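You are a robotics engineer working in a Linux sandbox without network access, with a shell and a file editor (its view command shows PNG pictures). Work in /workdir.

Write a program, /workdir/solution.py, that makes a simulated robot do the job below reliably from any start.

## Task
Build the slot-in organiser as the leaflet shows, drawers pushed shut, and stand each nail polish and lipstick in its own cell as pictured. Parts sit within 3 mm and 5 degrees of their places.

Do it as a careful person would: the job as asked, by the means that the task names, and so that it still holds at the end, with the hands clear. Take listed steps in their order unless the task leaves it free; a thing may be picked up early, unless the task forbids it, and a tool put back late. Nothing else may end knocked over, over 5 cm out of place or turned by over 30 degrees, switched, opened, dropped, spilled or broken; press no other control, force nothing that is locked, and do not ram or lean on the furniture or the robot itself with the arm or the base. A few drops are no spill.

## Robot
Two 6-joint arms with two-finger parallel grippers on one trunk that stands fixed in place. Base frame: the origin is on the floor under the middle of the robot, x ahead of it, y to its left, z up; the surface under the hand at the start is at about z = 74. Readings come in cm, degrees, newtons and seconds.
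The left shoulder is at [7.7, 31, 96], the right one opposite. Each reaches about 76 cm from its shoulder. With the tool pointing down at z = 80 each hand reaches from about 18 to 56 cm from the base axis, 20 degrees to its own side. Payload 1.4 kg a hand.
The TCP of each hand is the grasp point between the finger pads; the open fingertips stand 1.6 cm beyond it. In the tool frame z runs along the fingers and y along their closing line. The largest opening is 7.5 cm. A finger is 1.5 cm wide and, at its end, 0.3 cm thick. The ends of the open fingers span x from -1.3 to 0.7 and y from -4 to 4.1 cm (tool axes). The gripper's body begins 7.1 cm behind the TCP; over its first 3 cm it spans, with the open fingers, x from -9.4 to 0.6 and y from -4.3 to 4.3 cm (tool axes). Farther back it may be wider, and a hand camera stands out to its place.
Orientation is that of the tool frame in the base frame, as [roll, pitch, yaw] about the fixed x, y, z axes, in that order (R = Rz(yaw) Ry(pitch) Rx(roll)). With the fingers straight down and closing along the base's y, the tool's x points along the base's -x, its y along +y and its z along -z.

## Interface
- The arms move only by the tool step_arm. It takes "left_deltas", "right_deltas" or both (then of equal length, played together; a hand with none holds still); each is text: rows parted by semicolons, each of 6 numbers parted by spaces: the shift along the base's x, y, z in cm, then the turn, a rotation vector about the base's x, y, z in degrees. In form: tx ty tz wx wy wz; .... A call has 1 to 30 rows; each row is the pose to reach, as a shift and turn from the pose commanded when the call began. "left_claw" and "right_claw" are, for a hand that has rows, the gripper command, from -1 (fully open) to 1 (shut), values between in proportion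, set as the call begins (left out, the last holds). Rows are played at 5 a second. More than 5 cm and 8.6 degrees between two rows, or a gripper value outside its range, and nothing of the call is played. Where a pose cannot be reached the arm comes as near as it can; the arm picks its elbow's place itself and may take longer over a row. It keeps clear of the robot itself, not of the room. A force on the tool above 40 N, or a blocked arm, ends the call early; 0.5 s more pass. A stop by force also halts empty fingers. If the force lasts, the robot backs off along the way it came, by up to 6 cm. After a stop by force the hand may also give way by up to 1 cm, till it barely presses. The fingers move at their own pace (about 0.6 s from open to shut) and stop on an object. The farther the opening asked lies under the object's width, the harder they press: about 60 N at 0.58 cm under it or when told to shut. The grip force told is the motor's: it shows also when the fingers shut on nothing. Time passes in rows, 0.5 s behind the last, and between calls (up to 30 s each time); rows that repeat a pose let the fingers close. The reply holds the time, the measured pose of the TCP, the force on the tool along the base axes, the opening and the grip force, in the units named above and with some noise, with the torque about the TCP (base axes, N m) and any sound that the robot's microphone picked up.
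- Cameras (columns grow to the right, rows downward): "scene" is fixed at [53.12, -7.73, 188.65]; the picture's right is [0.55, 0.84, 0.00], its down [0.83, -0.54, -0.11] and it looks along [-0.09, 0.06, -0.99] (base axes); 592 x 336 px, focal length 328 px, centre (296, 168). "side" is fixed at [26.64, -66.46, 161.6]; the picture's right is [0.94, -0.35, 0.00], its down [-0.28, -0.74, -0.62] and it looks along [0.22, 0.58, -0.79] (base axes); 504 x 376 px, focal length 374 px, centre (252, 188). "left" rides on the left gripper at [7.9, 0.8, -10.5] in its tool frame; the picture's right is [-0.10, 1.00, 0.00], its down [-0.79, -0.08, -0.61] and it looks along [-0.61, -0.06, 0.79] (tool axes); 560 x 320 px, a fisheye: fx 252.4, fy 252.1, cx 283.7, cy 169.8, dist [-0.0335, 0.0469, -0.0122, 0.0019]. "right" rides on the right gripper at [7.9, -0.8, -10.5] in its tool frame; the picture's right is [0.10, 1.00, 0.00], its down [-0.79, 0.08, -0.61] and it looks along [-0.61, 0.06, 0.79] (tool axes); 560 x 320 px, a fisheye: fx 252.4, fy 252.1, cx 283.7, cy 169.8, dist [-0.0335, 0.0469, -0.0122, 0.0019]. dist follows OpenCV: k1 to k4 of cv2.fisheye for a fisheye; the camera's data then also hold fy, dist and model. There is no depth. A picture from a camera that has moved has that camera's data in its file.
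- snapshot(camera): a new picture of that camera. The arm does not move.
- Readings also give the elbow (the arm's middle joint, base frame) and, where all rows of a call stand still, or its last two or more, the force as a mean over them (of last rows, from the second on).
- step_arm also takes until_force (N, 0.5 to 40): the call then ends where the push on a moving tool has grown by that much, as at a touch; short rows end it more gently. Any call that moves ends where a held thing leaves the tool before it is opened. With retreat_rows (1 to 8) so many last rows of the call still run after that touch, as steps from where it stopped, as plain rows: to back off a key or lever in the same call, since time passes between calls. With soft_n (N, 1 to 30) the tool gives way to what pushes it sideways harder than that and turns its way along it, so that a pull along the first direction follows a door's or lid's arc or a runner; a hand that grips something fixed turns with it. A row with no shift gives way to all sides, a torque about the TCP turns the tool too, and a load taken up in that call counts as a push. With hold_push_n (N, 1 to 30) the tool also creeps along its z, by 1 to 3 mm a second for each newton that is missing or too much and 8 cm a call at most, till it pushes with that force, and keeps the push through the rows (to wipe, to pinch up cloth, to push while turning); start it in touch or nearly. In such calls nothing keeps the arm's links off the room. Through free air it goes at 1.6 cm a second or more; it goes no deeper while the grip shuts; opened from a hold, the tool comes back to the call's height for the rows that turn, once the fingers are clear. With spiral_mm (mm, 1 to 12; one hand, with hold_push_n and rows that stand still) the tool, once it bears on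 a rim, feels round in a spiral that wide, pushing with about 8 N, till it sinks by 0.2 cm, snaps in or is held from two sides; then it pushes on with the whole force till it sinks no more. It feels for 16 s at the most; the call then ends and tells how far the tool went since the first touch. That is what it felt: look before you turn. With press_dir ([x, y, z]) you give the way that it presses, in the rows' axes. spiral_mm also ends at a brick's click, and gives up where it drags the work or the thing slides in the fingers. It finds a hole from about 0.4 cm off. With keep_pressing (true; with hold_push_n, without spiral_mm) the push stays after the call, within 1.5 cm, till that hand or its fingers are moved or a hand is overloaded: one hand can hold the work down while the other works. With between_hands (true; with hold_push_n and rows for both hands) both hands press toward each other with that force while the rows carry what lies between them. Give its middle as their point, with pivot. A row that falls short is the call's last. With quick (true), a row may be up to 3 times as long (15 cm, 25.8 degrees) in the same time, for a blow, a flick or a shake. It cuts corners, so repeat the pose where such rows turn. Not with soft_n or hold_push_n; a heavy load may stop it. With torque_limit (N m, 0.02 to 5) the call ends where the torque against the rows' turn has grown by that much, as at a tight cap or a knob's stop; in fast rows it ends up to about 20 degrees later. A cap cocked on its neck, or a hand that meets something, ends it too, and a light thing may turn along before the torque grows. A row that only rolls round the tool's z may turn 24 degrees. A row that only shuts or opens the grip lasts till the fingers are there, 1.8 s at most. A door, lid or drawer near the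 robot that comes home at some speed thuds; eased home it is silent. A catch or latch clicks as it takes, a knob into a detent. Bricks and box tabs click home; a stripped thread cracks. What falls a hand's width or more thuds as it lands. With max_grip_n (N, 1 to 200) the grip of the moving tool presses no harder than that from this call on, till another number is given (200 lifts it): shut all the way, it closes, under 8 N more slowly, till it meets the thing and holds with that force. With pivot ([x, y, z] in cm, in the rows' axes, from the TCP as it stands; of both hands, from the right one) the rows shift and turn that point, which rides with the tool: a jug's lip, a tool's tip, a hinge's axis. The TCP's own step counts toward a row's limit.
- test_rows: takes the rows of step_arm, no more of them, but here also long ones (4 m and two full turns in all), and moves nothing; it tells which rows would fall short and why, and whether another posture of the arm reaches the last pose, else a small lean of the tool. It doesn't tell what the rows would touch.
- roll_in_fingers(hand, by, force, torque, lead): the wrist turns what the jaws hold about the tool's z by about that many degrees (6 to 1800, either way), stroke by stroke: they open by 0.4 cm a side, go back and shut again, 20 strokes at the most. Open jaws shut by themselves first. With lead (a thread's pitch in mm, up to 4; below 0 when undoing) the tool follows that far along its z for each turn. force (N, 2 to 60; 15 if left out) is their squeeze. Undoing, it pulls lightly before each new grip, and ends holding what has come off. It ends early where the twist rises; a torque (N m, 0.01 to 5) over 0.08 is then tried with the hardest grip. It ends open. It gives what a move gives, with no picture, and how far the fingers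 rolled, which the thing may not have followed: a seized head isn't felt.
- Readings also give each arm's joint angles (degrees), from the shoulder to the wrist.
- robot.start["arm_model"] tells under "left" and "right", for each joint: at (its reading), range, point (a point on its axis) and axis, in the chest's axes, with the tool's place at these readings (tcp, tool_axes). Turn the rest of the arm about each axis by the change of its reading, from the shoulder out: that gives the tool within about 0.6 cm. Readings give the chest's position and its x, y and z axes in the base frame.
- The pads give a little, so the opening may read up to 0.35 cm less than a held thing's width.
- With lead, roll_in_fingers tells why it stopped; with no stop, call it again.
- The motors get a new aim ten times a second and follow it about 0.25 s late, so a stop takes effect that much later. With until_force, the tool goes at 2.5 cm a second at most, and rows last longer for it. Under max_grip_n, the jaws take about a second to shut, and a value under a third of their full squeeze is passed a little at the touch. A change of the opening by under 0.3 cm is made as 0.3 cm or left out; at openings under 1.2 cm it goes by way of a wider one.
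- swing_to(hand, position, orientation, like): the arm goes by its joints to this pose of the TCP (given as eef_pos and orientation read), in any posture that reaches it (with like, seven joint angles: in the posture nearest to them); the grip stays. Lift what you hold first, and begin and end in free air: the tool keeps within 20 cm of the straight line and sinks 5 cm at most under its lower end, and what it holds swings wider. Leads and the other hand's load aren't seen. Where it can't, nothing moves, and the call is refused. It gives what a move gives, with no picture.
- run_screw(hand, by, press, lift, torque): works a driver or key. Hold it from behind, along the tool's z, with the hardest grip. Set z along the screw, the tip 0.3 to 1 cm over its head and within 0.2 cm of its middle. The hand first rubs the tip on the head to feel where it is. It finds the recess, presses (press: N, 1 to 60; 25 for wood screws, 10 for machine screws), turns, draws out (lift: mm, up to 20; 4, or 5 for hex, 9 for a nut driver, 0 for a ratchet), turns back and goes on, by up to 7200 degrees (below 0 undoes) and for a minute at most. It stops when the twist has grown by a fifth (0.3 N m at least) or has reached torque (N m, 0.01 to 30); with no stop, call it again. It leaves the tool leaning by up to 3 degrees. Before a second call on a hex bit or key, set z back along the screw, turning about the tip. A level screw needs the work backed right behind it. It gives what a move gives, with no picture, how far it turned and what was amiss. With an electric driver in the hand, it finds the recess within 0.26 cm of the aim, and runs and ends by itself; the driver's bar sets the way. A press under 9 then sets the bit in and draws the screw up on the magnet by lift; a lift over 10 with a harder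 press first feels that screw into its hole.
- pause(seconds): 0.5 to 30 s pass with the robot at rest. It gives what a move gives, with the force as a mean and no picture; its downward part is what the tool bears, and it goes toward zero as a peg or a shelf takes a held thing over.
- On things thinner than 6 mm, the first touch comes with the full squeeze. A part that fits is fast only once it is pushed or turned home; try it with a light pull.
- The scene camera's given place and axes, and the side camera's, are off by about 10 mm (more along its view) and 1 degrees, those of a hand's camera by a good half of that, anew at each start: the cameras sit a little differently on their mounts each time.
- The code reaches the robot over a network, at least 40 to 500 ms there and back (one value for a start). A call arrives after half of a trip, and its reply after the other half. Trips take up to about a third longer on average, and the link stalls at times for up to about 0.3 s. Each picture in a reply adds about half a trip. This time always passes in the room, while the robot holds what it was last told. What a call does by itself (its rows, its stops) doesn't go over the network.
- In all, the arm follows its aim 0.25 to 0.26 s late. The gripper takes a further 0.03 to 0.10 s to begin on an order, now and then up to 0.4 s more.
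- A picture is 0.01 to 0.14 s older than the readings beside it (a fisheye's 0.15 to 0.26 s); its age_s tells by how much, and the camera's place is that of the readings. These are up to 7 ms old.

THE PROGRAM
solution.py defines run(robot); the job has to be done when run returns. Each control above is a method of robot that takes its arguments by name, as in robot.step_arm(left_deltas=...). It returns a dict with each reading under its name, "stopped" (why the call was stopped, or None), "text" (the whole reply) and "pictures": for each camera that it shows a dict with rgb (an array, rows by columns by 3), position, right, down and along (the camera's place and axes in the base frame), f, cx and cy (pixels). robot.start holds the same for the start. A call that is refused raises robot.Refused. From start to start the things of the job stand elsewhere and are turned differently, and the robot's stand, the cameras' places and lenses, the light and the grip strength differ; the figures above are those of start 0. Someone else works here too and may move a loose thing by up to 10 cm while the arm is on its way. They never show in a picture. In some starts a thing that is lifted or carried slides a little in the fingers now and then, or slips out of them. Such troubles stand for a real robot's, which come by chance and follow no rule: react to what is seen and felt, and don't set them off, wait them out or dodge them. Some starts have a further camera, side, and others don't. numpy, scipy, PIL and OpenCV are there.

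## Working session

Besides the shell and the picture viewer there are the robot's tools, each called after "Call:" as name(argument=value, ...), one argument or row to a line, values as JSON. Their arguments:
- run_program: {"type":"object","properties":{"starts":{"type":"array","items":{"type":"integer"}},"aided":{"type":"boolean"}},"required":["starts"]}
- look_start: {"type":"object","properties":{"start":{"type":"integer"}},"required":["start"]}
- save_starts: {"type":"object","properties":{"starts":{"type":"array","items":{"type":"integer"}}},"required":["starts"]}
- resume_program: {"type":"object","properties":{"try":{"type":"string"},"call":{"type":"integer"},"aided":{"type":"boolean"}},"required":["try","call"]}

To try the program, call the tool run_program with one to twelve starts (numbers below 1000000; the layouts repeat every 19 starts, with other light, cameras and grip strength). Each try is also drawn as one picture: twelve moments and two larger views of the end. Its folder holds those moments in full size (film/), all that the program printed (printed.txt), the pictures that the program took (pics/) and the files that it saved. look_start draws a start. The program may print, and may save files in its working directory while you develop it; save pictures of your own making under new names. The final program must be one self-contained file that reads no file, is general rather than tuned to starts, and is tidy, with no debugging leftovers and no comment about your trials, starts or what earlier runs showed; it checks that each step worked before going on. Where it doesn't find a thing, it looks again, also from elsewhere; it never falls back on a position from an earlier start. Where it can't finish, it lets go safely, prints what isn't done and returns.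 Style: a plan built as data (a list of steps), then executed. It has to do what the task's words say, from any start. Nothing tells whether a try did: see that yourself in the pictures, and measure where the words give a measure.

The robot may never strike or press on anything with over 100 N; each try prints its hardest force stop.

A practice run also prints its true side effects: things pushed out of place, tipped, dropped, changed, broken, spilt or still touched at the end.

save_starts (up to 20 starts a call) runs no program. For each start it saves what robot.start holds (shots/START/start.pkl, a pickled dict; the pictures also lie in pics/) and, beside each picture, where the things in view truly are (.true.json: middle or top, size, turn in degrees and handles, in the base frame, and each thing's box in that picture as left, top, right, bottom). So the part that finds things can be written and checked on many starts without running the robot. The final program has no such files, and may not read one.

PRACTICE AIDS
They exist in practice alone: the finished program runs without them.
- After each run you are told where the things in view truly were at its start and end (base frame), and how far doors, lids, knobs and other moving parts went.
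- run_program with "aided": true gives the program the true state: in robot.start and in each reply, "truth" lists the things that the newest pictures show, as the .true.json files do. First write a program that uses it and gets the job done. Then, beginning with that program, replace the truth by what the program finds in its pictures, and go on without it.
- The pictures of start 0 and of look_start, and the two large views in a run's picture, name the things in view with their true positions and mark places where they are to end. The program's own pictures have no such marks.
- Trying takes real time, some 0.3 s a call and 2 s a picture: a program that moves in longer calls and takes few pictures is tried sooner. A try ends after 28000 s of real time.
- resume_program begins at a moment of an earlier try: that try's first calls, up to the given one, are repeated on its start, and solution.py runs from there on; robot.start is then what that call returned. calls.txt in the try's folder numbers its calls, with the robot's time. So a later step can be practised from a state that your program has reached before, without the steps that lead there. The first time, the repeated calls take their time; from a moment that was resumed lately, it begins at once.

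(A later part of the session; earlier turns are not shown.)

```bash
cd /workdir; cat src/50_arm.py; cat tools/rel.py; python3 tools/rel.py runs/043_start* | head -120
```

```text
# ----------------------------------------------------------------------------------------------
# The arms
# ----------------------------------------------------------------------------------------------

DOWN = turn(y=180)
LIMITS = np.array([[-148, 173], [-88, 118], [22, 175], [-88, 88], [2, 178], [-118, 118]], float)
UPPER_ARM, FOREARM, ELBOW_SET = 26.4, math.hypot(24.5, 6), math.degrees(math.atan2(6, 24.5))
WRIST = np.array([-4.4, 0, -16.63])
STIFFNESS = np.array([80, 80, 80, 10, 10, 10]) * RAD  # N m for a degree that a joint trails its command
FRICTION = np.array([0.12, 0.33, 0.12, 0.18, 0.2, 0.22])  # degrees that a joint trails as it moves
REST = np.array([-40.0, -15.0, 105.0, 80.0, 90.0, 0.0])


@functools.lru_cache
def hand_balls(opening):
    """Balls (x, y, z, radius) that fill the fingers, the gripper and its camera, in the tool's axes."""
    x0, x1, thick, z = np.array(FINGER)[::-1].T
    balls = []
    for at in (1.4, 0.9, 0.4, -0.3, -1.1, -2.1, -3.3, -4.7, -6.2):
        radius, low, high = np.interp(at, z, thick) / 2, np.interp(at, z, x0), np.interp(at, z, x1)
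        across = np.linspace(low + radius, high - radius, max(3, round((high - low) / (2.2 * radius + 0.3))))
        balls += [(x, side * (opening / 2 + radius), at, radius) for x in across for side in (-1, 1)]
    balls += [(x, y, -8.6, 1.7) for x in (-7.9, -5.6, -3.2, -0.9) for y in (-3.2, -1.1, 1.1, 3.2)]
    balls += [(-4.4, y, -12, 3.6) for y in (-1.5, 1.5)] + [(2, 0, -12.5, 2.4), (5, 0, -13, 2.4), (8.5, 0, -11.5, 2.9)]
    return np.array(balls + [(*WRIST, 4.6)])


BULK = np.array([(x, y, -8.6, 1.7) for x in (-7.9, -0.9) for y in (-3.2, 3.2)] + [(8.5, 0, -11.5, 2.9), (-4.4, 0, -12, 4.6)])


def trunk_gaps(points, radii):
    """The distance from balls to the plate that the arms stand on."""
    ahead, above = points[..., 0] - 16.0, points[..., 2] - 88.5
    return np.hypot(np.maximum(ahead, 0), np.maximum(above, 0)) + np.minimum(np.maximum(ahead, above), 0) - radii


class Arm:
    """One arm: its kinematics, its readings, and how far the hand truly lies from them."""

    def __init__(self, name, start):
        self.name, self.side = name, 1 if name == "right" else -1
        self.foot, self.wall = np.array([6.0, -30.0 * self.side, 96.0]), -100.0 * self.side
        self.take(start)
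        self.aim, self.sent = self.read.copy(), self.read.copy()
        self.joints, self.drag = self.solve(self.read)[0], np.zeros(6)
        self.push, self.spot, self.trim = np.zeros(3), np.zeros(3), np.zeros(3)
        self.lens = Picture(start["pictures"][name])
        self.given_mount = inv(self.read) @ self.lens.T
        self.mount = self.given_mount.copy()
        self.looks, self.errors = np.zeros((0, 4, 4)), np.zeros((0, 6))
        self.doubt = np.diag([0.5, 0.5, 0.5, 2.2, 2.2, 2.2]) ** 2
        self.seen_at = self.read.copy()
        self.holds, self.adrift = None, False

    def take(self, reply):
        """Takes over the readings of a reply."""
        angles = reply[self.name + "_orientation"]
        self.read = pose(reply[self.name + "_eef_pos"], Rotation.from_euler("xyz", angles, degrees=True).as_matrix())
        self.opening = reply[self.name + "_grip_width"]
        self.squeeze = reply[self.name + "_gripper_force"]
        self.force = np.array(reply[self.name + "_wrist_force"], float)
        self.angles = reply[self.name + "_joint angles"]

    def solve(self, T):
        """Joint angles for one pose or many, and the slack to the limits of reach (about cm; below 0 if beyond)."""
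        R = T[..., :3, :3]
        W = T[..., :3, 3] + R @ WRIST - self.foot
        phi = np.arctan2(W[..., 1], W[..., 0])
        c, s = np.cos(phi), np.sin(phi)
        out, across = c[..., None] * R[..., 0, :] + s[..., None] * R[..., 1, :], c[..., None] * R[..., 1, :]
        across = across - s[..., None] * R[..., 0, :]
        pitch = np.arctan2(-out[..., 2], -R[..., 2, 2])
        swing, roll = np.arcsin(np.clip(across[..., 2], -1, 1)), np.arctan2(-across[..., 0], across[..., 1])
        r, z = np.hypot(W[..., 0], W[..., 1]) - 2 + 7.4 * np.sin(pitch), W[..., 2] + 7.4 * np.cos(pitch)
        a, b, far = UPPER_ARM, FOREARM, np.hypot(r, z)
        span = np.minimum(far, a + b - 0.15)
        shoulder = np.arctan2(r, z) - np.arccos(np.clip((a * a + span * span - b * b) / (2 * a * span), -1, 1))
        elbow = np.arccos(np.clip((span * span - a * a - b * b) / (2 * a * b), -1, 1)) + ELBOW_SET * RAD
        q = np.stack([self.side * phi, shoulder, elbow, pitch - shoulder - elbow + math.pi,
                      math.pi / 2 - self.side * swing, -self.side * roll], -1) / RAD
        room = np.minimum(q - LIMITS[:, 0] + (0, 0, 90, 0, 0, 0), LIMITS[:, 1] - q).min(-1)
        return q, np.minimum(a + b - far, room / 5)

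    def slack(self, true):
        """How far one true pose or many are from the limits of reach, from the trunk and from the wall. The limits hold
        for the readings as well."""
        T = self.reading(true)
        bulk = BULK[:, :3] @ np.swapaxes(T[..., :3, :3], -1, -2) + T[..., None, :3, 3]
        gaps = np.minimum(trunk_gaps(bulk, BULK[:, 3]) + 0.5, self.wall_gaps(bulk, BULK[:, 3]) - 1)
        return np.min([self.solve(true)[1], self.solve(T)[1], gaps.min(-1)], 0)

    def wall_gaps(self, points, radii):
        """The distance from balls to the wall at this arm's end of the table; the links need more room there."""
        return self.side * (points[..., 1] - self.wall) - radii - np.where(radii > 4, 5.5, 1)

    def links(self, q):
        """The tool's pose for joint angles, and the places of shoulder, elbow, forearm's end and wrist."""
        plane, pitch = rot((0, 0, self.side * q[0])), q[1] + q[2] + q[3] - 180
        parts = [(0, (2, 0, 0)), (q[1], (0, 0, UPPER_ARM)), (q[1] + q[2] - 90, (24.5, 0, 6)), (pitch, (0, 0, -7.4))]
        points = self.foot + np.cumsum([plane @ rot((0, angle, 0)) @ part for angle, part in parts], 0)
        R = plane @ rot((0, pitch, 0)) @ rot((self.side * (90 - q[4]), 0, 0)) @ rot((0, 0, -self.side * q[5]))
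        R = R @ DOWN[:3, :3]
        return pose(points[3] - R @ WRIST, R), points

    def jacobian(self, q):
        """The shift (cm) and turn (degrees) of the tool for a degree of each joint, in the room's axes."""
        T, points = self.links(q)
        plane = rot((0, 0, self.side * q[0]))
        swing = plane @ rot((0, q[1] + q[2] + q[3] - 180, 0))[:, 0]
        axes = np.array([self.side * UP, *[plane[:, 1]] * 3, -self.side * swing, self.side * T[:3, 2]])
        levers = T[:3, 3] - np.array([self.foot, *points, points[3]])
        return np.vstack([np.cross(axes, levers).T * RAD, axes.T])

    def command(self, read, push, spot):
        """The pose to ask for so that the soft joints get to a reading against their friction, bear what the hand
        holds and push with a force (room axes) at a spot (tool axes)."""
        q = np.clip(self.solve(read)[0], *LIMITS.T)
        self.drag, self.joints = np.clip(self.drag + (q - self.joints) / 0.15, -1, 1), q
        forces = [(push, spot)]
        if self.holds:
            forces.append((self.holds.weight * UP, apply(self.holds.at, self.holds.middle)))
        J = self.jacobian(q)
        torque = sum(force @ J[:3] / RAD + np.cross(read[:3, :3] @ at, force) @ J[3:] for force, at in forces) / 100
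        trimmed = self.solve(pose(self.trim) @ read)[0]
        return self.links(np.clip(trimmed + FRICTION * self.drag + torque / STIFFNESS, *LIMITS.T))[0]

    def balls(self, T, opening):
        """Balls round the hand and the links of the arm, in the room."""
        shoulder, elbow, end, _ = self.links(self.solve(T)[0])[1]
        links = np.vstack([np.linspace(shoulder, elbow, 5)[2:], np.linspace(elbow, end, 6)[1:]])
        return np.vstack([moved(T, hand_balls(round(opening, 1))), np.c_[links, np.full(len(links), 4.6)]])

    def laden(self, T):
        """Balls round the arm as it is now and what it holds, at another pose."""
        load = [moved(T @ self.holds.at, self.holds.balls)] if self.holds else []
        return np.vstack([self.balls(T, self.opening)] + load)

    def plane(self, T):
        """The turn of the plane that the arm works in at a pose."""
        W = apply(T, WRIST) - self.foot
        return rot((0, 0, math.atan2(W[1], W[0]) / RAD))

    def error(self, read):
        """The error to expect at one reading or amid many, in the axes of the arm's plane: near the last look the
        one seen there, else a mean in which recent looks from like poses count most."""
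        if not len(self.looks):
            return np.zeros(6)
        unlike = (((self.looks - read.reshape(-1, 4, 4).mean(0))[:, :3] / (1.4, 1.4, 1.4, 15)) ** 2).sum((1, 2))
        weights = 1 / (0.3 + unlike + np.arange(len(unlike))[::-1] / 60) ** 2
        return self.errors[-1] + ramp(unlike[-1], 0.3, 1.5) * (weights @ self.errors / weights.sum() - self.errors[-1])

    def true(self, read):
        """The true pose for a reading."""
        plane, error = self.plane(read), self.error(read)
        return pose(read[:3, 3] + plane @ error[:3], rot(plane @ error[3:]) @ read[:3, :3])

    def reading(self, true):
        """The readings at which the hand has one true pose or many."""
        read = np.array(true)
        for _ in range(3 if read.ndim == 2 else 1):
            W, error = read[..., :3, 3] + read[..., :3, :3] @ WRIST - self.foot, self.error(read)
            phi = np.arctan2(W[..., 1], W[..., 0])
            c, s, zero = np.cos(phi), np.sin(phi), 0 * phi
            plane = np.stack([c, -s, zero, s, c, zero, zero, zero, zero + 1], -1).reshape(np.shape(phi) + (3, 3))
            read[..., :3, 3] = true[..., :3, 3] - plane @ error[:3]
            read[..., :3, :3] = plane @ rot(-error[3:]) @ np.swapaxes(plane, -1, -2) @ true[..., :3, :3]
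        return read

    @property
    def T(self):
        return self.true(self.read)

    def spread(self, wider=1.0):
        """The covariance of the true pose, in the tool's axes; it grows with the way since the last look."""
        far, angle = np.array(apart(self.seen_at, self.read)) + 8 * (wider - 1)
        shifted, turned = min(0.5, 0.06 + 0.015 * far + 0.005 * angle), min(1.6, 0.2 + 0.025 * far + 0.012 * angle)
        grown = self.doubt + np.diag([shifted] * 3 + [turned] * 3) ** 2 * wider**2
        return rotated(grown, self.read[:3, :3].T @ self.plane(self.read))

    def learn(self, true, covariance):
        """Takes over a true pose that was seen."""
        back = self.plane(self.read).T
        error = np.r_[back @ (true[:3, 3] - self.read[:3, 3]), back @ rotvec(true[:3, :3] @ self.read[:3, :3].T)]
        self.looks, self.errors = np.vstack([self.looks, self.read[None]]), np.vstack([self.errors, error])
        self.doubt, self.seen_at = rotated(covariance, back @ self.read[:3, :3]), self.read.copy()

    def outward(self, T, lean):
        """A pose leant about its TCP so that the fingers point away from the arm's foot."""
        way = unit((T[:3, 3] - self.foot) * (1, 1, 0))
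        return about(T[:3, 3], lean * np.cross(way, UP)) @ T

    def within_reach(self, T):
        """A true pose, leant outward as little as it takes to reach it."""
        leant = np.array([self.outward(T, lean) for lean in range(0, 42, 2)])
        return leant[np.argmax(np.minimum(self.slack(leant), 1.2))]


def paced(start, poses, pace, turning):
    """One pose for each row along a list of poses: at most `pace` cm and `turning` degrees from row to row."""
    poses = [start] + list(poses)
    costs = [max(far / pace, angle / turning, 1e-6) for far, angle in map(apart, poses, poses[1:])]
    marks = np.r_[0, np.cumsum(costs)]
    count = max(1, math.ceil(marks[-1] - 1e-3))
    if count > 3:
        speeds = np.r_[0.3, 0.7, np.ones(count - 2), 0.7, 0.3]
    else:
        speeds = np.ones(count)
    rows = []
    for mark in np.cumsum(speeds) / speeds.sum() * marks[-1]:
        k = min(np.searchsorted(marks, mark), len(costs))
        rows.append(blend(poses[k - 1], poses[k], min(1.0, (mark - marks[k - 1]) / costs[k - 1])))
    return rows


import sys,re,glob,numpy as np,collections
rows=collections.defaultdict(list)
for d in sys.argv[1:]:
    L=open(d+'/dev.txt').read().split('\n'); name=None; held=None; lastw=0; tilt=None
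    for i,l in enumerate(L):
        if l.startswith('## '): name=' '.join(l.split()[3:5]); held=None
        m=re.search(r'tool tilt (\d+)',l)
        if m: tilt=int(m[1])
        m=re.match(r'   misfit ([\d.]+) \[(.*)\]',l)
        if m and ('pol' in name or 'lip' in name):
            v=np.array(m[2].split(),float)
            if held is None and re.search(r' n2 ',L[i+1]) and 'stroke' not in L[i+1] and 'L' in L[i-2][:3]+L[i-1][:3] and any('stroke' in x for x in L[i-6:i]): held=v
            elif held is not None: rows[name].append((d[-2:],tilt,held[:2],v[:2],held[3:5])); held=None
for n,r in rows.items():
    print(n,'n',len(r),'held %.2f released %.2f shift %.2f'%(np.mean([np.hypot(*x[2]) for x in r]),np.mean([np.hypot(*x[3]) for x in r]),np.mean([np.hypot(*(x[3]-x[2])) for x in r])),
      ' '.join('%s/%d:%.0f,%.0f'%(x[0],x[1],*(10*(x[3]-x[2]))) for x in r))
teal polish n 12 held 0.08 released 0.21 shift 0.18 65/10:0,0 66/30:1,-0 67/35:1,0 69/25:3,-0 70/30:2,-1 71/15:2,-1 72/10:2,-0 73/15:3,-0 74/25:3,-0 74/9:2,0 75/30:2,0 76/25:1,0
yellow polish n 11 held 0.10 released 0.17 shift 0.19 65/10:2,0 66/25:2,-0 67/30:1,-0 69/25:2,-0 69/15:2,-0 70/20:3,0 71/10:0,0 72/10:2,0 74/10:2,0 75/25:2,0 76/20:2,0
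blue polish n 14 held 0.08 released 0.23 shift 0.22 65/5:0,0 66/20:2,0 66/20:3,0 66/20:3,0 67/20:2,0 69/15:3,1 69/20:3,1 70/15:3,0 71/5:1,0 72/5:1,-0 73/10:2,0 74/15:3,0 75/20:3,0 76/15:2,-0
green polish n 12 held 0.12 released 0.14 shift 0.16 65/0:-0,0 66/15:2,0 67/15:3,-0 67/20:3,0 69/5:0,0 70/10:2,0 71/5:1,0 72/5:2,0 73/5:0,0 74/5:0,-0 75/15:3,0 76/10:2,0
red lipstick n 11 held 0.12 released 0.14 shift 0.16 65/15:-4,-1 66/10:-0,0 67/5:0,0 69/10:-2,-1 70/30:1,-1 71/15:1,-1 72/30:1,-1 73/15:-3,-0 74/10:-1,-1 75/10:1,-1 76/10:-0,-2
pink lipstick n 11 held 0.13 released 0.16 shift 0.10 65/15:-3,1 66/5:-0,0 67/0:0,0 69/5:-0,-0 70/30:-2,-0 71/15:2,-1 72/5:-0,-0 73/10:-1,-0 74/5:0,-0 75/5:-0,-0 76/10:-0,-0
purple lipstick n 12 held 0.12 released 0.17 shift 0.12 65/20:-3,-1 65/5:-0,-0 66/5:0,-0 67/5:0,-0 69/15:-1,-0 70/15:1,0 71/15:0,-0 72/30:-1,-2 73/20:-3,0 74/10:1,-0 75/10:1,1 76/10:0,0
orange lipstick n 11 held 0.12 released 0.16 shift 0.11 65/15:-2,1 66/15:-1,0 67/10:0,-1 69/20:0,0 70/30:0,0 71/25:-3,-1 72/0:0,0 73/10:0,0 74/15:-0,0 75/20:-2,1 76/20:1,0
```

```bash
cd /workdir; sed -n 1,110p src/70_grasp.py; grep -n "Round\|POLISH\|LIPSTICK" src/30_shapes.py
```

```text
# ----------------------------------------------------------------------------------------------
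# Ways to hold each kind of part
# ----------------------------------------------------------------------------------------------


def grasp(at, yaw=0.0, lean=0.0, slant=0.0):
    """The tool's pose with the fingertips at a pose. At yaw 0 the fingers close along y; they lean in the plane
    of their pads and slant out of it."""
    return at @ turn(z=yaw) @ turn(x=slant) @ turn(y=lean) @ DOWN @ shift(z=-TIP)


def spot(point, facing=(0, 0, 0), cost=0.0):
    """A place for the fingertips, with its cost: the hand comes down along its z and closes along its y."""
    return pose(point, rot(facing)), cost


class Grasps:
    """The grasps of one kind of part at some spots; turns are those that leave the part alike. Fingers that slant turn
    the part as they shut, which may press its far edge down by no more than the dip. Grounded fingertips stand on
    their spot with their lowest corner."""

    def __init__(self, shape, spots, width, opening, slant=0, turns=(0,), ease=1.0, dip=np.inf, grounded=False, apart=5):
        self.width, self.opening = width, opening
        bulk, fingers = (hand_balls(opening)[(hand_balls(opening)[:, 3] > 1) == big] for big in (True, False))
        rows = [(at @ shift(z=0.65 * grounded * abs(math.sin(lean * RAD))), flip, lean, cost + (lean / 18) ** 2)
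                for at, cost in spots for flip in (0, 180)[:1 + (len(turns) < 3)] for lean in range(-40, 41, apart)]
        rows = [row for row in rows if gaps_to_boxes(moved(grasp(*row[:3]), bulk), np.eye(4), shape.boxes).min() > 0.6]
        slants = np.linspace(-slant, slant, 9 if slant else 1)
        self.spots, self.costs = np.array([row[0] for row in rows]), np.array([row[3] for row in rows])
        self.held = np.array([grasp(*row[:3]) for row in rows])
        self.taken = np.array([[grasp(*row[:3], angle) for angle in slants] for row in rows])
        gaps = [[gaps_to_boxes(moved(T, fingers), np.eye(4), shape.boxes).min() for T in row] for row in self.taken]
        dips = np.array([[-apply(T @ inv(held), corners(shape.hull))[:, 2].min() for T in row]
                         for held, row in zip(self.held, self.taken)])
        self.slant_costs = np.where(dips > dip, np.inf, (slants / 7) ** 2 / ease + 6 * ramp(np.array(gaps), 0.1, -0.4))
        self.turns = np.array([turn(z=angle) for angle in turns])


def along_top(xs, z):
    return [spot((x, 0, z), cost=0.15 * abs(x)) for x in xs]


def flat_rescues(shape, xs, turns=(0,)):
    """A flat part is pinched across its height from either face, or by its faces from below or at an end."""
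    length, thick, height = np.ptp(shape.hull, axis=0)
    edges = [spot((x, side * deep, height / 2), (90 * side, 0, 0), cost + 0.2 * (length / 2 - abs(x)))
             for x in xs for side in (-1, 1) for deep, cost in ((thick / 2, 1), (thick / 2 + 0.7, 0))]
    faces = [spot((x, 0, 1.1), (0, 180, 0)) for x in xs]
    faces += [spot((side * (length / 2 - 0.9), 0, height / 2), (0, 90 * side, 0)) for side in (-1, 1)]
    return [Grasps(shape, edges, height, min(OPEN, height + 1.6), 0, turns, grounded=True, apart=8),
            Grasps(shape, faces, thick, thick + 1.6, 12, turns, apart=10)]


def round_rescue(shape, heights, width, beyond):
    """A bottle is pinched from the side, with the fingertips a little beyond its axis."""
    spots = [spot((-side * beyond, 0, z), (0, 90 * side, 0)) for z in heights for side in (-1, 1)]
    return Grasps(shape, spots, width, width + 1.1, 0, range(0, 360, 10), grounded=True, apart=10)


# The base is held by the lip outside a groove, with one finger in that groove.
LIPS = [spot((x, 5.04, GROOVE_FLOOR), cost=0.1 * abs(x)) for x in (-6, 0, 6)]
LIPS += [spot((x, y, GROOVE_FLOOR), (0, 0, 90), 0.6) for x in (-10.24, 10.24) for y in (-2.5, 1)]
BOTH_WAYS, ALL_ROUND = (0, 180), range(0, 360, 15)
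GRASPS = {
    BACK: Grasps(BACK, along_top((-6, -3, 0, 3, 6), 4.0), 0.6, 3.0, 12, BOTH_WAYS),
    SIDE: Grasps(SIDE, along_top((-2.5, 0, 1.2), 4.0), 0.6, 3.0, 12),
    LONG: Grasps(LONG, along_top((-6.5, -2.2, 2.2, 6.5), 1.8), 0.4, 2.5, 12, BOTH_WAYS),
    SHORT: Grasps(SHORT, along_top((-2.1, 2.1), 1.9), 0.4, 2.5, 12, BOTH_WAYS),
    DECK: Grasps(DECK, [spot((x, -4.3, 1.7), cost=0.4 * abs(x)) for x in (-2.2, 0, 2.2)], 0.8, 3.2, 36, ease=6, dip=1.7),
    DRAWER: Grasps(DRAWER, [spot((0, -3.17, 3.15))], 0.3, 2.8, 24, ease=3, dip=1.7),
    BASE: Grasps(BASE, LIPS, 1.6, 2.4, 8, grounded=True),
    RACK: Grasps(RACK, [spot((0, RAILS["middle divider"][2], TRAY_FLOOR))], 1.4, 3.0, 16),
    **{SHAPES[name]: Grasps(SHAPES[name], along_top([0], 5.8), 1.48, 3.6, 0, ALL_ROUND) for name in POLISHES},
    **{SHAPES[name]: Grasps(SHAPES[name], along_top([0], 5.2), 2.2, 4.0, 0, ALL_ROUND) for name in LIPSTICKS}}

# Further grasps for parts that have fallen; they do not serve at the part's place.
RESCUES = {
    BACK: flat_rescues(BACK, (-7.5, -4, 0, 4, 7.5), BOTH_WAYS), SIDE: flat_rescues(SIDE, (-3.8, 2.2)),
    LONG: flat_rescues(LONG, (-7.5, -2.2, 2.2, 7.5), BOTH_WAYS), SHORT: flat_rescues(SHORT, (-3.2, 3.2), BOTH_WAYS),
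    DECK: [], DRAWER: [],
    **{SHAPES[name]: [round_rescue(SHAPES[name], [1.8], 3.06, 0.6), round_rescue(SHAPES[name], [6.4], 1.48, 0.6)]
       for name in POLISHES},
    **{SHAPES[name]: [round_rescue(SHAPES[name], [1.4, 5.6], 2.2, 0.6)] for name in LIPSTICKS}}

# How far a planned pose keeps from the limits of reach: if there is a choice, as a rule, and at a pinch.
AMPLE, SPARE, BARELY = 2.2, 0.7, 0.1

# A way to carry a part: the arm, the grasp, and the part's turn and the slant as it is taken and its turn as it is set.
Hold = collections.namedtuple("Hold", "cost arm ways index take slant give")


def strain(arm, poses, lift=0.0, margin=SPARE):
    """How much it costs an arm to be at true poses, and above them by a lift; infinite where it cannot."""
    slack = np.minimum(arm.slack(poses), arm.slack(shift(z=lift) @ poses)) if lift else arm.slack(poses)
    lowest = (poses[..., 2, :3] @ BULK[:, :3].T - BULK[:, 3]).min(-1) + poses[..., 2, 3]
    return np.where((slack > margin) & (lowest > TABLE), 2.0 / np.maximum(slack - margin + SPARE, SPARE) ** 2, np.inf)


def taking(arm, ways, T, margin=SPARE):
    """The costs of taking a part that stands at one pose or many, by turn, grasp and slant."""
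    poses = T[..., None, None, None, :, :] @ (ways.turns[:, None, None] @ ways.taken)
    return 2 * strain(arm, poses, 2, min(margin, 2.0)) + ways.slant_costs


def giving(arm, ways, frames, courses, margin=SPARE):
    """The costs of bringing a part along the easiest of some courses (lists of offsets from one frame or many), by
    turn and grasp."""
    frames, held = frames[..., None, None, :, :], ways.turns[:, None] @ ways.held
106:class Round:
173:POLISH, LIPSTICK = [1.22, (1.53, 0, 3.45, True), (0.71, 4.5, 7.85, False)], [1.02, (1.09, 0, 7.4, True)]
192:POLISHES = [colour + " polish" for colour in ("teal", "yellow", "blue", "green")]
193:LIPSTICKS = [colour + " lipstick" for colour in ("red", "pink", "purple", "orange")]
197:          **{name: Round(name.split()[0], *POLISH) for name in POLISHES},
198:          **{name: Round(name.split()[0], *LIPSTICK) for name in LIPSTICKS}}
212:          **{name: ("deck", shift(x, CELL_Y, DECK_FLOOR)) for name, x in zip(POLISHES, CELLS)},
213:          **{name: ("deck", shift(x, -CELL_Y, DECK_FLOOR)) for name, x in zip(LIPSTICKS, CELLS)}}
```

```bash
cd /workdir; cat tools/log.sh; bash tools/log.sh 043_start66 19 all | tail -70
```

```text
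#!/bin/bash
# log.sh run step [all] : the dev log of one step, without plain moves unless asked
d=/workdir/runs/$1
awk -v s="$2" '/^## /{on=($2==s)} on' $d/dev.txt | if [ -n "$3" ]; then cat; else grep -v 'judged' | grep -v '^    c[0-9]* .*/[0-9]*$'; fi | sed 's/ | \(\([a-z]* [0-9.]*\/[0-9]* *\)\{1,3\}\)\([a-z]* [0-9.]*\/[0-9]* *\)*/ | \1/' | cut -c1-200
  L582 0.4s r[0.06 -0.07 -0.01 0.1 0.0 0.1] l[0.03 0.00 -0.01 -0.0 -0.0 -0.0] | blupol 0.74/74 dec 0.90/311 londiv 0.91/102 grip[0.02 0.02 0.00 0.1 0.4 -0.0]
     truth blupol err[-0.07 -0.03 -0.19] yaw 74.5/72 tilt 1.0/3 dec err[-0.04 0.06 -0.03] yaw -90.6/-91 tilt 0.2/0
    c583 t1278 r n8 at[44.0 1.1 89.8] off[-0.03 -0.04 -0.16 -0.3 0.3 0.1] F[0 0 -1] w1.41/52
   stroke spot [0.09 -0.06 0.54] want [0.00 0.00 0.70] rot [-0.3 -0.4 0.1] want [0.0 0.0 0.0]
    c584 t1281 r n8 at[43.8 1.0 89.3] off[-0.14 -0.14 0.01 -0.3 0.4 0.1] F[0 0 2] w1.41/52
   stroke spot [0.18 -0.19 0.01] want [0.00 0.00 0.00] rot [-0.4 -0.3 0.1] want [0.0 0.0 0.0]
    c585 t1282 r n3 at[43.8 1.0 89.3] off[-0.02 0.01 0.03 -0.2 0.1 0.0] F[0 -1 -1] w1.41/52
  L587 0.4s r[-0.03 0.04 0.04 0.0 -0.0 -0.0] l[-0.02 -0.01 0.02 0.0 -0.0 0.0] | blupol 0.72/72 dec 0.89/337 middiv 0.90/52 grip[-0.00 0.01 0.00 0.0 0.3 -0.0]
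     truth blupol err[0.05 -0.05 -0.21] yaw 74.6/72 tilt 1.0/4 dec err[-0.02 0.03 -0.03] yaw -90.6/-91 tilt 0.3/0
   misfit 0.31 [0.02 -0.08 0.01 0.4 0.9 0.2]
    c588 t1285 r n2 at[43.9 1.0 89.3] off[0.04 0.00 0.03 -0.2 0.1 0.0] F[0 0 0] w2.70/0
    c589 t1287 r n9 at[43.5 -0.3 92.9] off[-0.03 -0.04 -0.15 -0.1 0.2 -0.1] F[0 -0 -1] w2.70/0
  L591 0.4s r[-0.06 0.06 0.03 -0.0 -0.1 -0.1] l[-0.03 -0.01 0.01 0.0 -0.0 0.0] | blupol 0.78/93 dec 0.92/401 middiv 0.90/43 
     truth blupol err[-0.01 -0.12 -0.12] yaw 74.6/72 tilt 0.2/0 dec err[0.01 -0.03 -0.03] yaw -90.6/-91 tilt 0.3/0
   misfit 1.37 [0.36 -0.04 -0.00 -0.0 0.0 0.2]
    c592 t1294 r n23 at[21.0 -42.6 103.2] off[0.02 -0.03 0.17 -0.1 -0.2 0.0] F[1 -1 0] w2.70/0
    c593 t1298 l n12 at[39.8 5.7 101.2] off[-0.05 0.19 0.01 0.3 0.3 -0.0] F[-0 -0 -0] w7.44/0
  L594 0.4s l[0.00 0.20 -0.19 -0.5 0.4 -0.2] | blupol 0.03/31 dec 0.03/194 middiv 0.06/28 
     truth blupol err[0.44 -2.89 -0.13] yaw 75.0/72 tilt 0.2/0 dec err[0.53 -2.72 -0.04] yaw -90.3/-91 tilt 0.2/0
  L594w 0.6s l[-0.01 0.58 -0.84 -4.4 0.1 -0.7] | blupol 0.05/29 dec 0.03/193 middiv 0.10/29 
     truth blupol err[0.04 -1.38 -0.13] yaw 73.7/72 tilt 0.2/0 dec err[0.19 -1.09 -0.04] yaw -91.5/-91 tilt 0.3/0
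    c595 t1302 l n9 at[36.9 7.7 98.3] off[0.05 0.05 0.12 0.2 0.3 0.1] F[0 0 1] w7.44/0
  L596 0.3s l[0.02 0.01 0.11 -0.1 0.1 -0.0] | blupol 0.94/37 dec 0.93/280 middiv 0.89/32 
     truth blupol err[-0.09 -0.01 -0.12] yaw 74.8/72 tilt 0.2/0 dec err[0.00 0.02 -0.03] yaw -90.5/-91 tilt 0.2/0
   misfit 1.51 [0.39 0.04 0.00 -0.0 0.1 0.2]
FAILED the blue polish does not sit in its place
== f19_1 call 596 cpu 101
## 19 fit_in blue polish 2
  L597 0.2s l[-0.00 -0.01 0.02 -0.0 0.0 -0.0] | teapol 0.82/43 yelpol 0.95/41 blupol 0.94/37 
     truth teapol err[-0.05 0.04 -0.12] yaw 44.7/79 tilt 0.3/0 yelpol err[-0.03 0.01 -0.15] yaw 59.6/152 tilt 0.4/0
  SEIZE right ways 0 cost 3.2 [0.0 0.0 5.8] tool tilt 20
    c598 t1308 l n19 at[20.8 42.6 103.1] off[-0.10 0.03 0.01 -0.1 0.3 0.2] F[1 0 0] w7.44/0
    c599 t1314 r n24 at[43.5 -0.4 96.0] off[0.11 -0.06 0.11 0.1 -0.0 -0.1] F[-4 -1 -0] w2.70/0
  L600 0.2s r[-0.00 -0.04 -0.08 -0.0 0.0 0.0] | blupol 0.71/54 dec 0.88/205 middiv 0.95/29 
     truth blupol err[-0.10 0.02 -0.11] yaw 74.8/72 tilt 0.2/0 dec err[-0.07 0.11 -0.04] yaw -90.4/-91 tilt 0.2/0
    c601 t1316 r n2 at[43.5 -0.3 96.0] off[0.11 0.01 0.12 0.2 -0.1 0.1] F[-1 -0 0] w3.60/0
    c602 t1319 r n10 at[43.6 0.5 92.0] off[0.05 -0.01 0.07 0.0 -0.0 -0.2] F[0 -0 -1] w3.60/0
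  L603 0.2s r[0.02 -0.01 0.01 -0.0 -0.0 -0.0] | blupol 0.75/70 dec 0.90/247 middiv 0.96/38 
     truth blupol err[-0.11 0.01 -0.08] yaw 74.8/72 tilt 0.1/0 dec err[-0.08 0.13 -0.04] yaw -90.4/-91 tilt 0.2/0
    c604 t1322 r n9 at[43.8 1.5 89.3] off[0.02 0.01 0.10 0.1 0.0 -0.1] F[-0 -0 -0] w3.60/0
    c605 t1324 r n4 at[43.8 1.5 89.2] off[-0.00 0.01 -0.03 -0.0 0.1 -0.2] F[-1 -1 0] w1.41/52
    c606 t1328 r n12 at[43.8 1.5 92.7] off[-0.06 -0.07 -0.39 -0.3 0.2 0.0] F[-1 -1 -1] w1.41/52
    c607 t1329 r n4 at[43.7 1.2 94.3] off[-0.04 -0.06 -0.17 -0.6 0.5 -0.0] F[-0 -1 -1] w1.41/52
    c608 t1334 l n17 at[33.5 13.1 102.2] off[0.03 0.19 -0.10 0.3 0.5 0.3] F[0 2 0] w7.44/0
  L610 0.5s r[0.01 0.04 0.03 0.0 0.1 -0.0] l[-0.05 0.05 -0.11 -0.0 -0.2 0.0] | blupol 0.75/106 dec 0.89/378 londiv 0.95/87 grip[-0.13 0.02 0.03 0.2 2.5 -0.0]
     truth blupol err[0.05 -0.09 -0.16] yaw 74.6/72 tilt 3.1/1 dec err[0.05 0.00 -0.03] yaw -90.6/-91 tilt 0.2/0
    c611 t1337 r n6 at[43.9 0.9 92.8] off[0.01 -0.01 -0.16 -0.3 0.5 -0.2] F[0 1 0] w1.41/53
  L613 0.4s r[-0.02 -0.00 0.07 0.1 0.0 -0.0] l[-0.01 -0.01 0.01 0.0 0.0 0.0] | blupol 0.75/104 dec 0.89/376 londiv 0.96/90 grip[-0.02 -0.01 0.01 -0.1 0.3 -0.0]
     truth blupol err[0.05 -0.10 -0.20] yaw 74.2/71 tilt 0.7/3 dec err[0.04 -0.01 -0.02] yaw -90.6/-91 tilt 0.3/0
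    c614 t1341 r n8 at[43.8 0.8 89.7] off[-0.04 -0.07 -0.28 -0.5 0.2 -0.2] F[-0 0 -0] w1.41/52
   stroke spot [0.14 -0.05 0.41] want [0.00 0.00 0.70] rot [-0.1 -0.5 -0.2] want [0.0 0.0 0.0]
    c615 t1343 r n8 at[43.6 0.7 89.2] off[-0.19 -0.14 -0.10 -0.6 0.6 0.1] F[1 0 2] w1.41/52
   stroke spot [0.22 -0.26 -0.11] want [0.00 0.00 0.00] rot [-0.5 -0.6 0.1] want [0.0 0.0 0.0]
    c616 t1345 r n3 at[43.6 0.7 89.2] off[-0.01 -0.05 0.04 -0.1 0.0 0.0] F[-1 -0 -2] w1.41/52
  L618 0.4s r[0.02 -0.06 -0.06 -0.1 -0.0 0.1] l[0.04 0.00 -0.02 -0.0 -0.0 -0.0] | blupol 0.76/69 dec 0.90/358 londiv 0.91/95 grip[-0.11 0.02 -0.00 0.0 0.6 -0.0]
     truth blupol err[0.02 -0.15 -0.15] yaw 74.5/71 tilt 1.4/3 dec err[0.03 0.02 -0.03] yaw -90.6/-91 tilt 0.2/0
    c619 t1348 r n8 at[43.9 1.1 89.8] off[-0.09 -0.01 -0.07 -0.3 0.3 -0.1] F[-1 -0 -2] w1.41/51
   stroke spot [0.05 -0.12 0.62] want [0.00 0.00 0.70] rot [-0.3 -0.3 -0.1] want [0.0 0.0 0.0]
    c620 t1351 r n8 at[43.7 1.0 89.2] off[-0.24 -0.12 0.05 -0.3 0.5 -0.1] F[-0 0 2] w1.41/52
   stroke spot [0.16 -0.29 0.04] want [0.00 0.00 0.00] rot [-0.5 -0.3 -0.1] want [0.0 0.0 0.0]
    c621 t1352 r n3 at[43.6 1.0 89.2] off[-0.07 -0.03 0.05 -0.0 0.3 -0.1] F[-0 -0 -1] w1.41/52
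  L623 0.4s r[0.05 -0.08 -0.01 0.1 -0.0 0.0] l[0.03 0.00 -0.01 -0.0 0.0 -0.0] | blupol 0.72/71 dec 0.90/342 londiv 0.92/96 grip[0.04 -0.01 0.01 -0.0 0.4 -0.0]
     truth blupol err[0.03 -0.06 -0.21] yaw 74.2/71 tilt 0.9/3 dec err[-0.00 0.06 -0.02] yaw -90.6/-91 tilt 0.2/0
   misfit 0.11 [-0.04 0.04 -0.00 0.5 0.8 -0.3]
    c624 t1355 r n2 at[43.6 1.0 89.3] off[-0.09 -0.01 0.09 -0.0 0.3 -0.1] F[1 0 0] w2.70/0
    c625 t1358 r n10 at[43.2 -0.2 92.8] off[-0.13 0.01 -0.20 -0.1 0.3 0.2] F[1 1 -1] w2.70/0
  L627 0.4s r[-0.08 0.13 0.04 -0.0 -0.1 -0.1] l[-0.06 -0.01 0.03 0.0 -0.0 0.0] | blupol 0.78/93 dec 0.92/386 middiv 0.88/45 
     truth blupol err[0.09 -0.08 -0.13] yaw 74.1/71 tilt 0.2/0 dec err[0.07 -0.02 -0.03] yaw -90.6/-91 tilt 0.3/0
   misfit 0.66 [0.25 0.09 -0.01 -0.0 0.0 -0.3]
== 20 call 627 cpu 105
```

```bash
cd /workdir; sed -n 100,176p src/30_shapes.py; ls tools; ls runs/043_start66 | head -30; ls runs/043_start66/pics | grep -E "^(609|610|617|618)"; grep -h -A0 "polish" start0/pics/*.true.json | head -3
```

```text
        a = (boxes[None, :, 0] - eye) * reciprocal[:, None]
        b = (boxes[None, :, 1] - eye) * reciprocal[:, None]
        enter, leave = np.minimum(a, b).max(-1), np.maximum(a, b).min(-1)
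        return ((enter < leave) & (enter < 1) & (leave > 0)).any(1)


class Round:
    """A stack of upright cylinders, each given as (radius, z from, z to, whether it has the part's colour), on a
    foot of its own radius."""

    def __init__(self, material, foot, *drums):
        self.material, self.foot, self.drums = material, foot, drums
        self.boxes = np.array([slab(2 * r, 2 * r, z0, z1) for r, z0, z1, _ in drums])
        self.hull = np.array([self.boxes[:, 0].min(0), self.boxes[:, 1].max(0)])
        radius, z0, z1, _ = drums[0]
        self.skin = np.array([(radius * math.cos(a), radius * math.sin(a), z)
                              for a in np.arange(12) * math.pi / 6 for z in (z0, z1)])

    def outline(self, eye):
        """As for a solid: the two flanks of each cylinder, the rim of its top and the near rim of the foot.
        The near rim of a black cap does not show."""
        pieces, bearing, far = [], math.atan2(eye[1], eye[0]), math.hypot(eye[0], eye[1])
        for radius, z0, z1, coloured in self.drums:
            seen = math.acos(min(1.0, radius / max(far, 1e-6)))
            for angle in (bearing - seen, bearing + seen) if seen else ():
                out = np.array([math.cos(angle), math.sin(angle), 0])
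                pieces += [np.r_[radius * out + z * UP, UP, out, -out, not coloured]
                           for z in np.arange(z0 + 0.15, z1 - 0.1, 0.2)]
            for angle in np.arange(0, 2 * math.pi, 0.2 / radius):
                out = np.array([math.cos(angle), math.sin(angle), 0])
                near = bool(abs(wrap((angle - bearing) / RAD)) * RAD < seen)
                top, foot = (radius * out + z1 * UP, out + UP), (self.foot * out + 0.05 * UP, out - UP)
                for point, way in [top] * (coloured or not near) + [foot] * (coloured and near):
                    pieces.append(np.r_[point, np.cross(UP, out), way, -out, not coloured])
        pieces = np.array(pieces).reshape(-1, 13)
        return (*np.split(pieces[:, :12], 4, axis=1), np.where(pieces[:, 12], CAP, OUTER))

    def hides(self, eye, points):
        """As for a solid; the rounded foot hides nothing."""
        way, hidden = points - eye, np.zeros(len(points), bool)
        a, b = (way[:, :2] ** 2).sum(1) + 1e-12, way[:, :2] @ eye[:2]
        rise = np.where(np.abs(way[:, 2]) < 1e-9, 1e-9, way[:, 2])
        for radius, z0, z1, _ in self.drums:
            z0 = max(z0, 1.0)
            root = np.sqrt(np.maximum(b * b - a * (eye[:2] @ eye[:2] - radius**2), 0))
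            low, high = (z0 - eye[2]) / rise, (z1 - eye[2]) / rise
            enter = np.maximum((-b - root) / a, np.minimum(low, high))
            leave = np.minimum((-b + root) / a, np.maximum(low, high))
            hidden |= (enter < leave) & (enter < 1) & (leave > 0)
        return hidden


BASE_TOP, GROOVE_FLOOR, GROOVE_X, GROOVE_Y, SIDE_Y, SLOT = 1.6, 0.8, 8.9, 3.7, 0.1, 0.65
DECK_FLOOR, DECK_TOP, CELL_X, NOTCH = 1.0, 3.4, 4.4, 0.46


def grooves(z0, z1):
    return [slab(20.26, SLOT, z0, z1, y=GROOVE_Y)] + [slab(SLOT, 9.86, z0, z1, s * GROOVE_X, SIDE_Y) for s in (-1, 1)]


BASE = Solid("wood", [slab(21.4, 11.6, 0, BASE_TOP)], grooves(GROOVE_FLOOR, BASE_TOP), 0.5,
             plain=[box(-0.2, 0.2, -4.6, 3.2, BASE_TOP, 2.0)])
DECK = Solid("wood", [slab(21.4, 11.6, 0, DECK_FLOOR), slab(18.8, 9.4, DECK_FLOOR, DECK_TOP)],
             [slab(17.2, 7.8, DECK_FLOOR, DECK_TOP), slab(17.8, NOTCH, DECK_FLOOR, DECK_TOP)]
             + [slab(NOTCH, 8.4, DECK_FLOOR, DECK_TOP, i * CELL_X) for i in (-1, 0, 1)], 0.5)
BUILT = Solid("wood", [slab(21.4, 11.6, 0, BASE_TOP), slab(21.4, 11.6, 6.2, 7.2), slab(18.8, 9.4, 7.2, 9.6)],
              [slab(17.2, 7.8, 7.2, 9.6)], 0.5)
BACK = Solid("white", [slab(20.2, 0.6, 0, 6)], [slab(SLOT, 0.6, 3, 6, s * GROOVE_X) for s in (-1, 1)])
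SIDE = Solid("white", [slab(9.8, 0.6, 0, 6)], [slab(SLOT, 0.6, 0, 3, GROOVE_Y - SIDE_Y)])
LONG = Solid("white", [slab(17.7, 0.4, 0, 3)], [slab(NOTCH, 0.4, 1.5, 3, i * CELL_X) for i in (-1, 0, 1)])
SHORT = Solid("white", [slab(8.3, 0.4, 0, 3)], [slab(NOTCH, 0.4, 0, 1.5)])
DRAWER = Solid("rose", [box(-4.1, 4.1, -3.32, 4.9, 0, 4.4)], [box(-3.8, 3.8, -3.02, 4.6, 0.3, 4.4)], 0.15,
               plain=[box(-0.7, 0.7, -4.9, -3.32, 1.5, 2.9)])
POLISH, LIPSTICK = [1.22, (1.53, 0, 3.45, True), (0.71, 4.5, 7.85, False)], [1.02, (1.09, 0, 7.4, True)]
BAND = 2.5

# The rack is a tray with a rail for each flat part: the part's shape and its place along and across the tray.
an1.py
an2.py
build.py
cases.py
chain.sh
core.py
crop.py
devkit.py
devlog.py
dims.py
ed.py
ex.py
explib.py
f1.py
f2.py
final.py
fing.py
g.py
g2.py
g3.py
go.py
k0.py
lay.py
log.sh
lying.py
mock.py
mont.py
pf.py
plot.py
pnp.py
rel.py
replay.py
rl.py
site0.py
st.py
stiff.py
t1.py
t2.py
t3.py
t4.py
t5.py
t6.py
tab.py
tf.py
tr.py
L0007.jpg
L0009.jpg
L0011.jpg
L0014.jpg
L0016.jpg
L0019.jpg
L0022.jpg
L0028.jpg
L0034.jpg
L0036.jpg
L0039.jpg
L0046.jpg
L0048.jpg
L0051.jpg
L0056.jpg
L0062.jpg
L0064.jpg
L0067.jpg
L0072.jpg
L0078.jpg
L0080.jpg
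L0083.jpg
L0090.jpg
L0092.jpg
L0094.jpg
L0104.jpg
L0107.jpg
L0110.jpg
L0118.jpg
L0123.jpg
609_left.json
609_left.png
618_right.json
618_right.pnggrep: start0/pics/*.true.json: No such file or directory
```

```bash
cd /workdir; cat tools/dev*.py | sed -n 1,200p | cut -c1-190
```

```text
np.set_printoptions(precision=2,suppress=True,linewidth=190)
import time as _time, base64 as _b64, zlib as _zlib
_log=open('dev.txt','w')
def dev(*a):
    print(*a,file=_log,flush=True)
def overlay(fit,view,sc=2):
    im=cv2.resize(np.clip(view.what.rgb,0,255).astype(np.uint8)[:,:,::-1],None,fx=sc,fy=sc,interpolation=cv2.INTER_CUBIC)
    for e in fit.edges:
        if e.view is not view: continue
        d,s=e.nearest(0.8); px=view.what.project(apply(inv(view.T)@e.body.T,e.p))
        for q,dd,ss in zip(px,d,s):
            cv2.circle(im,tuple(np.rint(((q+.5)*sc-.5)*16).astype(int).tolist()),14,(0,200,0) if abs(dd)<1 and ss>.2 else (0,0,255),-1,cv2.LINE_AA,4)
    return im[::-1,::-1].copy() if view.what.fisheye else im
def short(n): return ''.join(x[:3] for x in n.split())
def f(v,p=2): return '['+' '.join('%.*f'%(p if i<3 else 1,x) for i,x in enumerate(np.ravel(v)))+']'
_fit0=Sight.fit
def _fit(self):
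    t=_time.process_time(); _fit0(self); t=_time.process_time()-t; n=self.world.robot.n
    try:
        cv2.imwrite('L%04d%s.jpg'%(n,'w'*(self.wider>1)),np.vstack([overlay(self.last,v) for v in self.views.values()]),[1,85])
    except Exception as e: dev('overlay',e)
    dev('  L%d%s %.1fs'%(n,'w'*(self.wider>1),t),' '.join('%s%s'%(a.name[0],f(offset(a.T,self.nodes[a].T))) for a in self.views),'|',' '.join('%s %.2f/%d'%(short(x.name),*self.alone[x]) for 
        *[' grip'+f(offset(x.at,inv(self.nodes[x.on].T)@self.nodes[x].T)) for x in self.things if isinstance(x.on,Arm)])
    tr=truth_list(self.world.robot.last); out=[]
    for x in self.things[:2]:
        c=apply(self.nodes[x].T,x.middle); key=x.name.split()[-1].replace('side','side panel') if 'back' not in x.name else 'back'
        cand=[t for t in tr if key in t['name'] and 'centre' in t]
        if cand:
            t=min(cand,key=lambda t:np.linalg.norm(c-t['centre'])); T=self.nodes[x].T
            out.append('%s err%s yaw %.1f/%.0f tilt %.1f/%s'%(short(x.name),f(c-t['centre']),yaw_of(T),t.get('yaw',0),tilt_of(T),t.get('tilt')))
    if out: dev('     truth',' '.join(out))
    return self
Sight.fit=_fit
_work0=work_in
def work_in(world,arm,seat,turned,stroke):
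    x=arm.holds
    try: _work0(world,arm,seat,turned,stroke)
    finally:
        P=inv(seat)@x.T@inv(turned); dev('   stroke spot',f(apply(P,stroke.spot)-stroke.spot),'want',f(apply(stroke.at,stroke.spot)-stroke.spot),'rot',f(rotvec(P[:3,:3]),1),'want',f(rotvec(s
def truth_list(r):
    t=r.get('truth',[]); return t['things'] if isinstance(t,dict) else t
_send0=World._send
def _send(self,a,rows,claw):
    try: _send0(self,a,rows,claw)
    finally:
        r=self.robot.last
        extra=[l[:110] for l in r['text'].split('\n') if l and not l.startswith(('time_s','left_','right_','chest','left joints','right joints'))]
        dev('    c%d t%.0f %s n%d at%s off%s F%s w%.2f/%.0f'%(self.robot.n,r['time_s'],a.name[0],len(rows),f(a.read[:3,3],1),f(np.r_[a.read[:3,3]-a.aim[:3,3],rotvec(a.read[:3,:3]@a.aim[:3,:3
World._send=_send
_find0=Search.find
def _find(self,thing,*a,**k):
    r=_find0(self,thing,*a,**k); dev('  find',thing.name,r and '%.2f %s yaw %.0f tilt %.0f'%(r[0],f(r[1][:3,3],1),yaw_of(r[1]),tilt_of(r[1]))); return r
Search.find=_find
_facing0=Search.facing
def _facing(self,thing,T):
    r=_facing0(self,thing,T); dev('  facing',thing.name,'%.0f %.2f'%(yaw_of(T),r)); return r
Search.facing=_facing
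def dump(w):
    nm=lambda x:x and x.name
    d=dict(things={x.name:{k:(nm(v) if k=='on' else v) for k,v in x.__dict__.items() if k not in('shape','balls','weight','middle','ways')}|{'wi':([GRASPS.get(x.shape)]+RESCUES.get(x.shape,[
       arms={a.name:{k:(nm(v) if k=='holds' else v) for k,v in a.__dict__.items() if k!='lens'} for a in w.arms},
       fx=[(x.shape.boxes,x.at) for x in w.fixtures],rest={k:v for k,v in w.__dict__.items() if k not in('robot','left','right','arms','things','fixtures','lost')},lost=[x.name for x in w.lo
    return _b64.b64encode(_zlib.compress(_pickle.dumps(d))).decode()
WALL=66.
def undump(robot,s):
    d=_pickle.loads(_zlib.decompress(_b64.b64decode(s))); w=World.__new__(World); w.robot=robot; w.__dict__.update(d['rest'])
    w.things={n:Thing(n,sh) for n,sh in SHAPES.items()}; w.left,w.right=w.arms=[Arm.__new__(Arm),Arm.__new__(Arm)]
    by={**w.things,'left':w.left,'right':w.right,None:None}
    for n,v in d['things'].items():
        x=w.things[n]; x.__dict__.update(v,on=by[v['on']]); x.ways=([GRASPS.get(x.shape)]+RESCUES.get(x.shape,[]))[v.get('wi',0)]
    for n,v in d['arms'].items(): by[n].__dict__.update(v,holds=by[v['holds']]); by[n].__dict__.setdefault('wall',WALL if n=='left' else WALL-160)
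    for a in w.arms:
        if 'error' in a.__dict__: a.looks,a.errors,a.adrift=a.seen_at[None],a.__dict__.pop('error')[None],False
    w.lost=[w.things[n] for n in d.get('lost',[])]
    w.fixtures=[]
    for h,T in d['fx']: w.fixtures.append(Thing('fixture',Solid('white',list(np.reshape(h,(-1,2,3))),spacing=9))); w.fixtures[-1].put(None,T,np.zeros(6))
    return w
def mark(w,tag):
    open('state_%s.txt'%tag,'w').write('%d\n%s'%(w.robot.n,dump(w))); dev('== %s call %d cpu %.0f'%(tag,w.robot.n,_time.process_time()))

_misfit0=misfit
def misfit(thing,T):
    r=_misfit0(thing,T); dev('   misfit %.2f'%r,f(offset(T,thing.T))); return r
_learn0=Arm.learn
def _learn(self,true,cov):
    far=apart(self.seen_at,self.read); e=self.error(self.read); _learn0(self,true,cov)
    print(self.name[0],*np.r_[far,self.solve(self.read)[0],self.errors[-1],self.errors[-1]-e].round(2),file=_errs,flush=True)
Arm.learn=_learn; _errs=open('errs.txt','w')
_take0,_ho0,_draw0,_exam0,_seize0=take_up,hand_over,draw_out,examine,seize
def told(x,w):
    out='%s c%s yaw %.0f tilt %.0f'%(short(x.name),f(x.centre,1),yaw_of(x.T),tilt_of(x.T)); key=x.name.split()[-1] if 'back' not in x.name else 'back'
    cand=[t for t in truth_list(w.robot.last) if key in t['name'] and 'centre' in t]
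    if cand:
        t=min(cand,key=lambda t:np.linalg.norm(x.centre-t['centre'])); z=apply(x.T,corners(x.shape.hull))[:,2]
        out+=' err%s true yaw %s tilt %s z %.1f-%.1f/%s'%(f(x.centre-t['centre'],1),t.get('yaw'),t.get('tilt'),z.min(),z.max(),t.get('foot_top_z'))
    return out
def examine(w,x):
    r=_exam0(w,x); dev('  EXAMINED',r,told(x,w)); return r
def draw_out(w,x): dev('  DRAW_OUT'); return _draw0(w,x)
def hand_over(w,x): dev('  HAND_OVER'); return _ho0(w,x)
def seize(w,x,h):
    dev('  SEIZE',h.arm.name,'ways %d cost %.1f'%(([GRASPS[x.shape]]+RESCUES[x.shape]).index(h.ways),h.cost),f(h.ways.spots[h.index][:3,3],1),'tool tilt %.0f'%(180-tilt_of(x.T@h.take@h.ways.
_judged0=Hunt.judged
def _judged(self,T):
    m,U=_judged0(self,T); dev('     judged %.2f'%m,'c',f(apply(U,self.thing.middle),1),'tilt %.0f'%tilt_of(U)); return m,U
Hunt.judged=_judged


import pickle as _pickle, atexit as _atexit
class Logged:
    def __init__(self, robot):
        self._r = robot; self.start = robot.start; self.Refused = robot.Refused
        self._f = open('log.pkl', 'wb'); self.n = 0; self.last = robot.start
        self.put(('start', {}, robot.start))
    def put(self, x):
        _pickle.dump(x, self._f); self._f.flush()
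    def __getattr__(self, name):
        f = getattr(self._r, name)
        def call(**kw):
            self.n += 1
            r = f(**kw)
            self.last = r
            q = dict(r)
            q['pictures'] = {c: {k: v for k, v in p.items() if k != 'rgb'} for c, p in r.get('pictures', {}).items()}
            self.put((name, kw, q))
            return r
        return call
```

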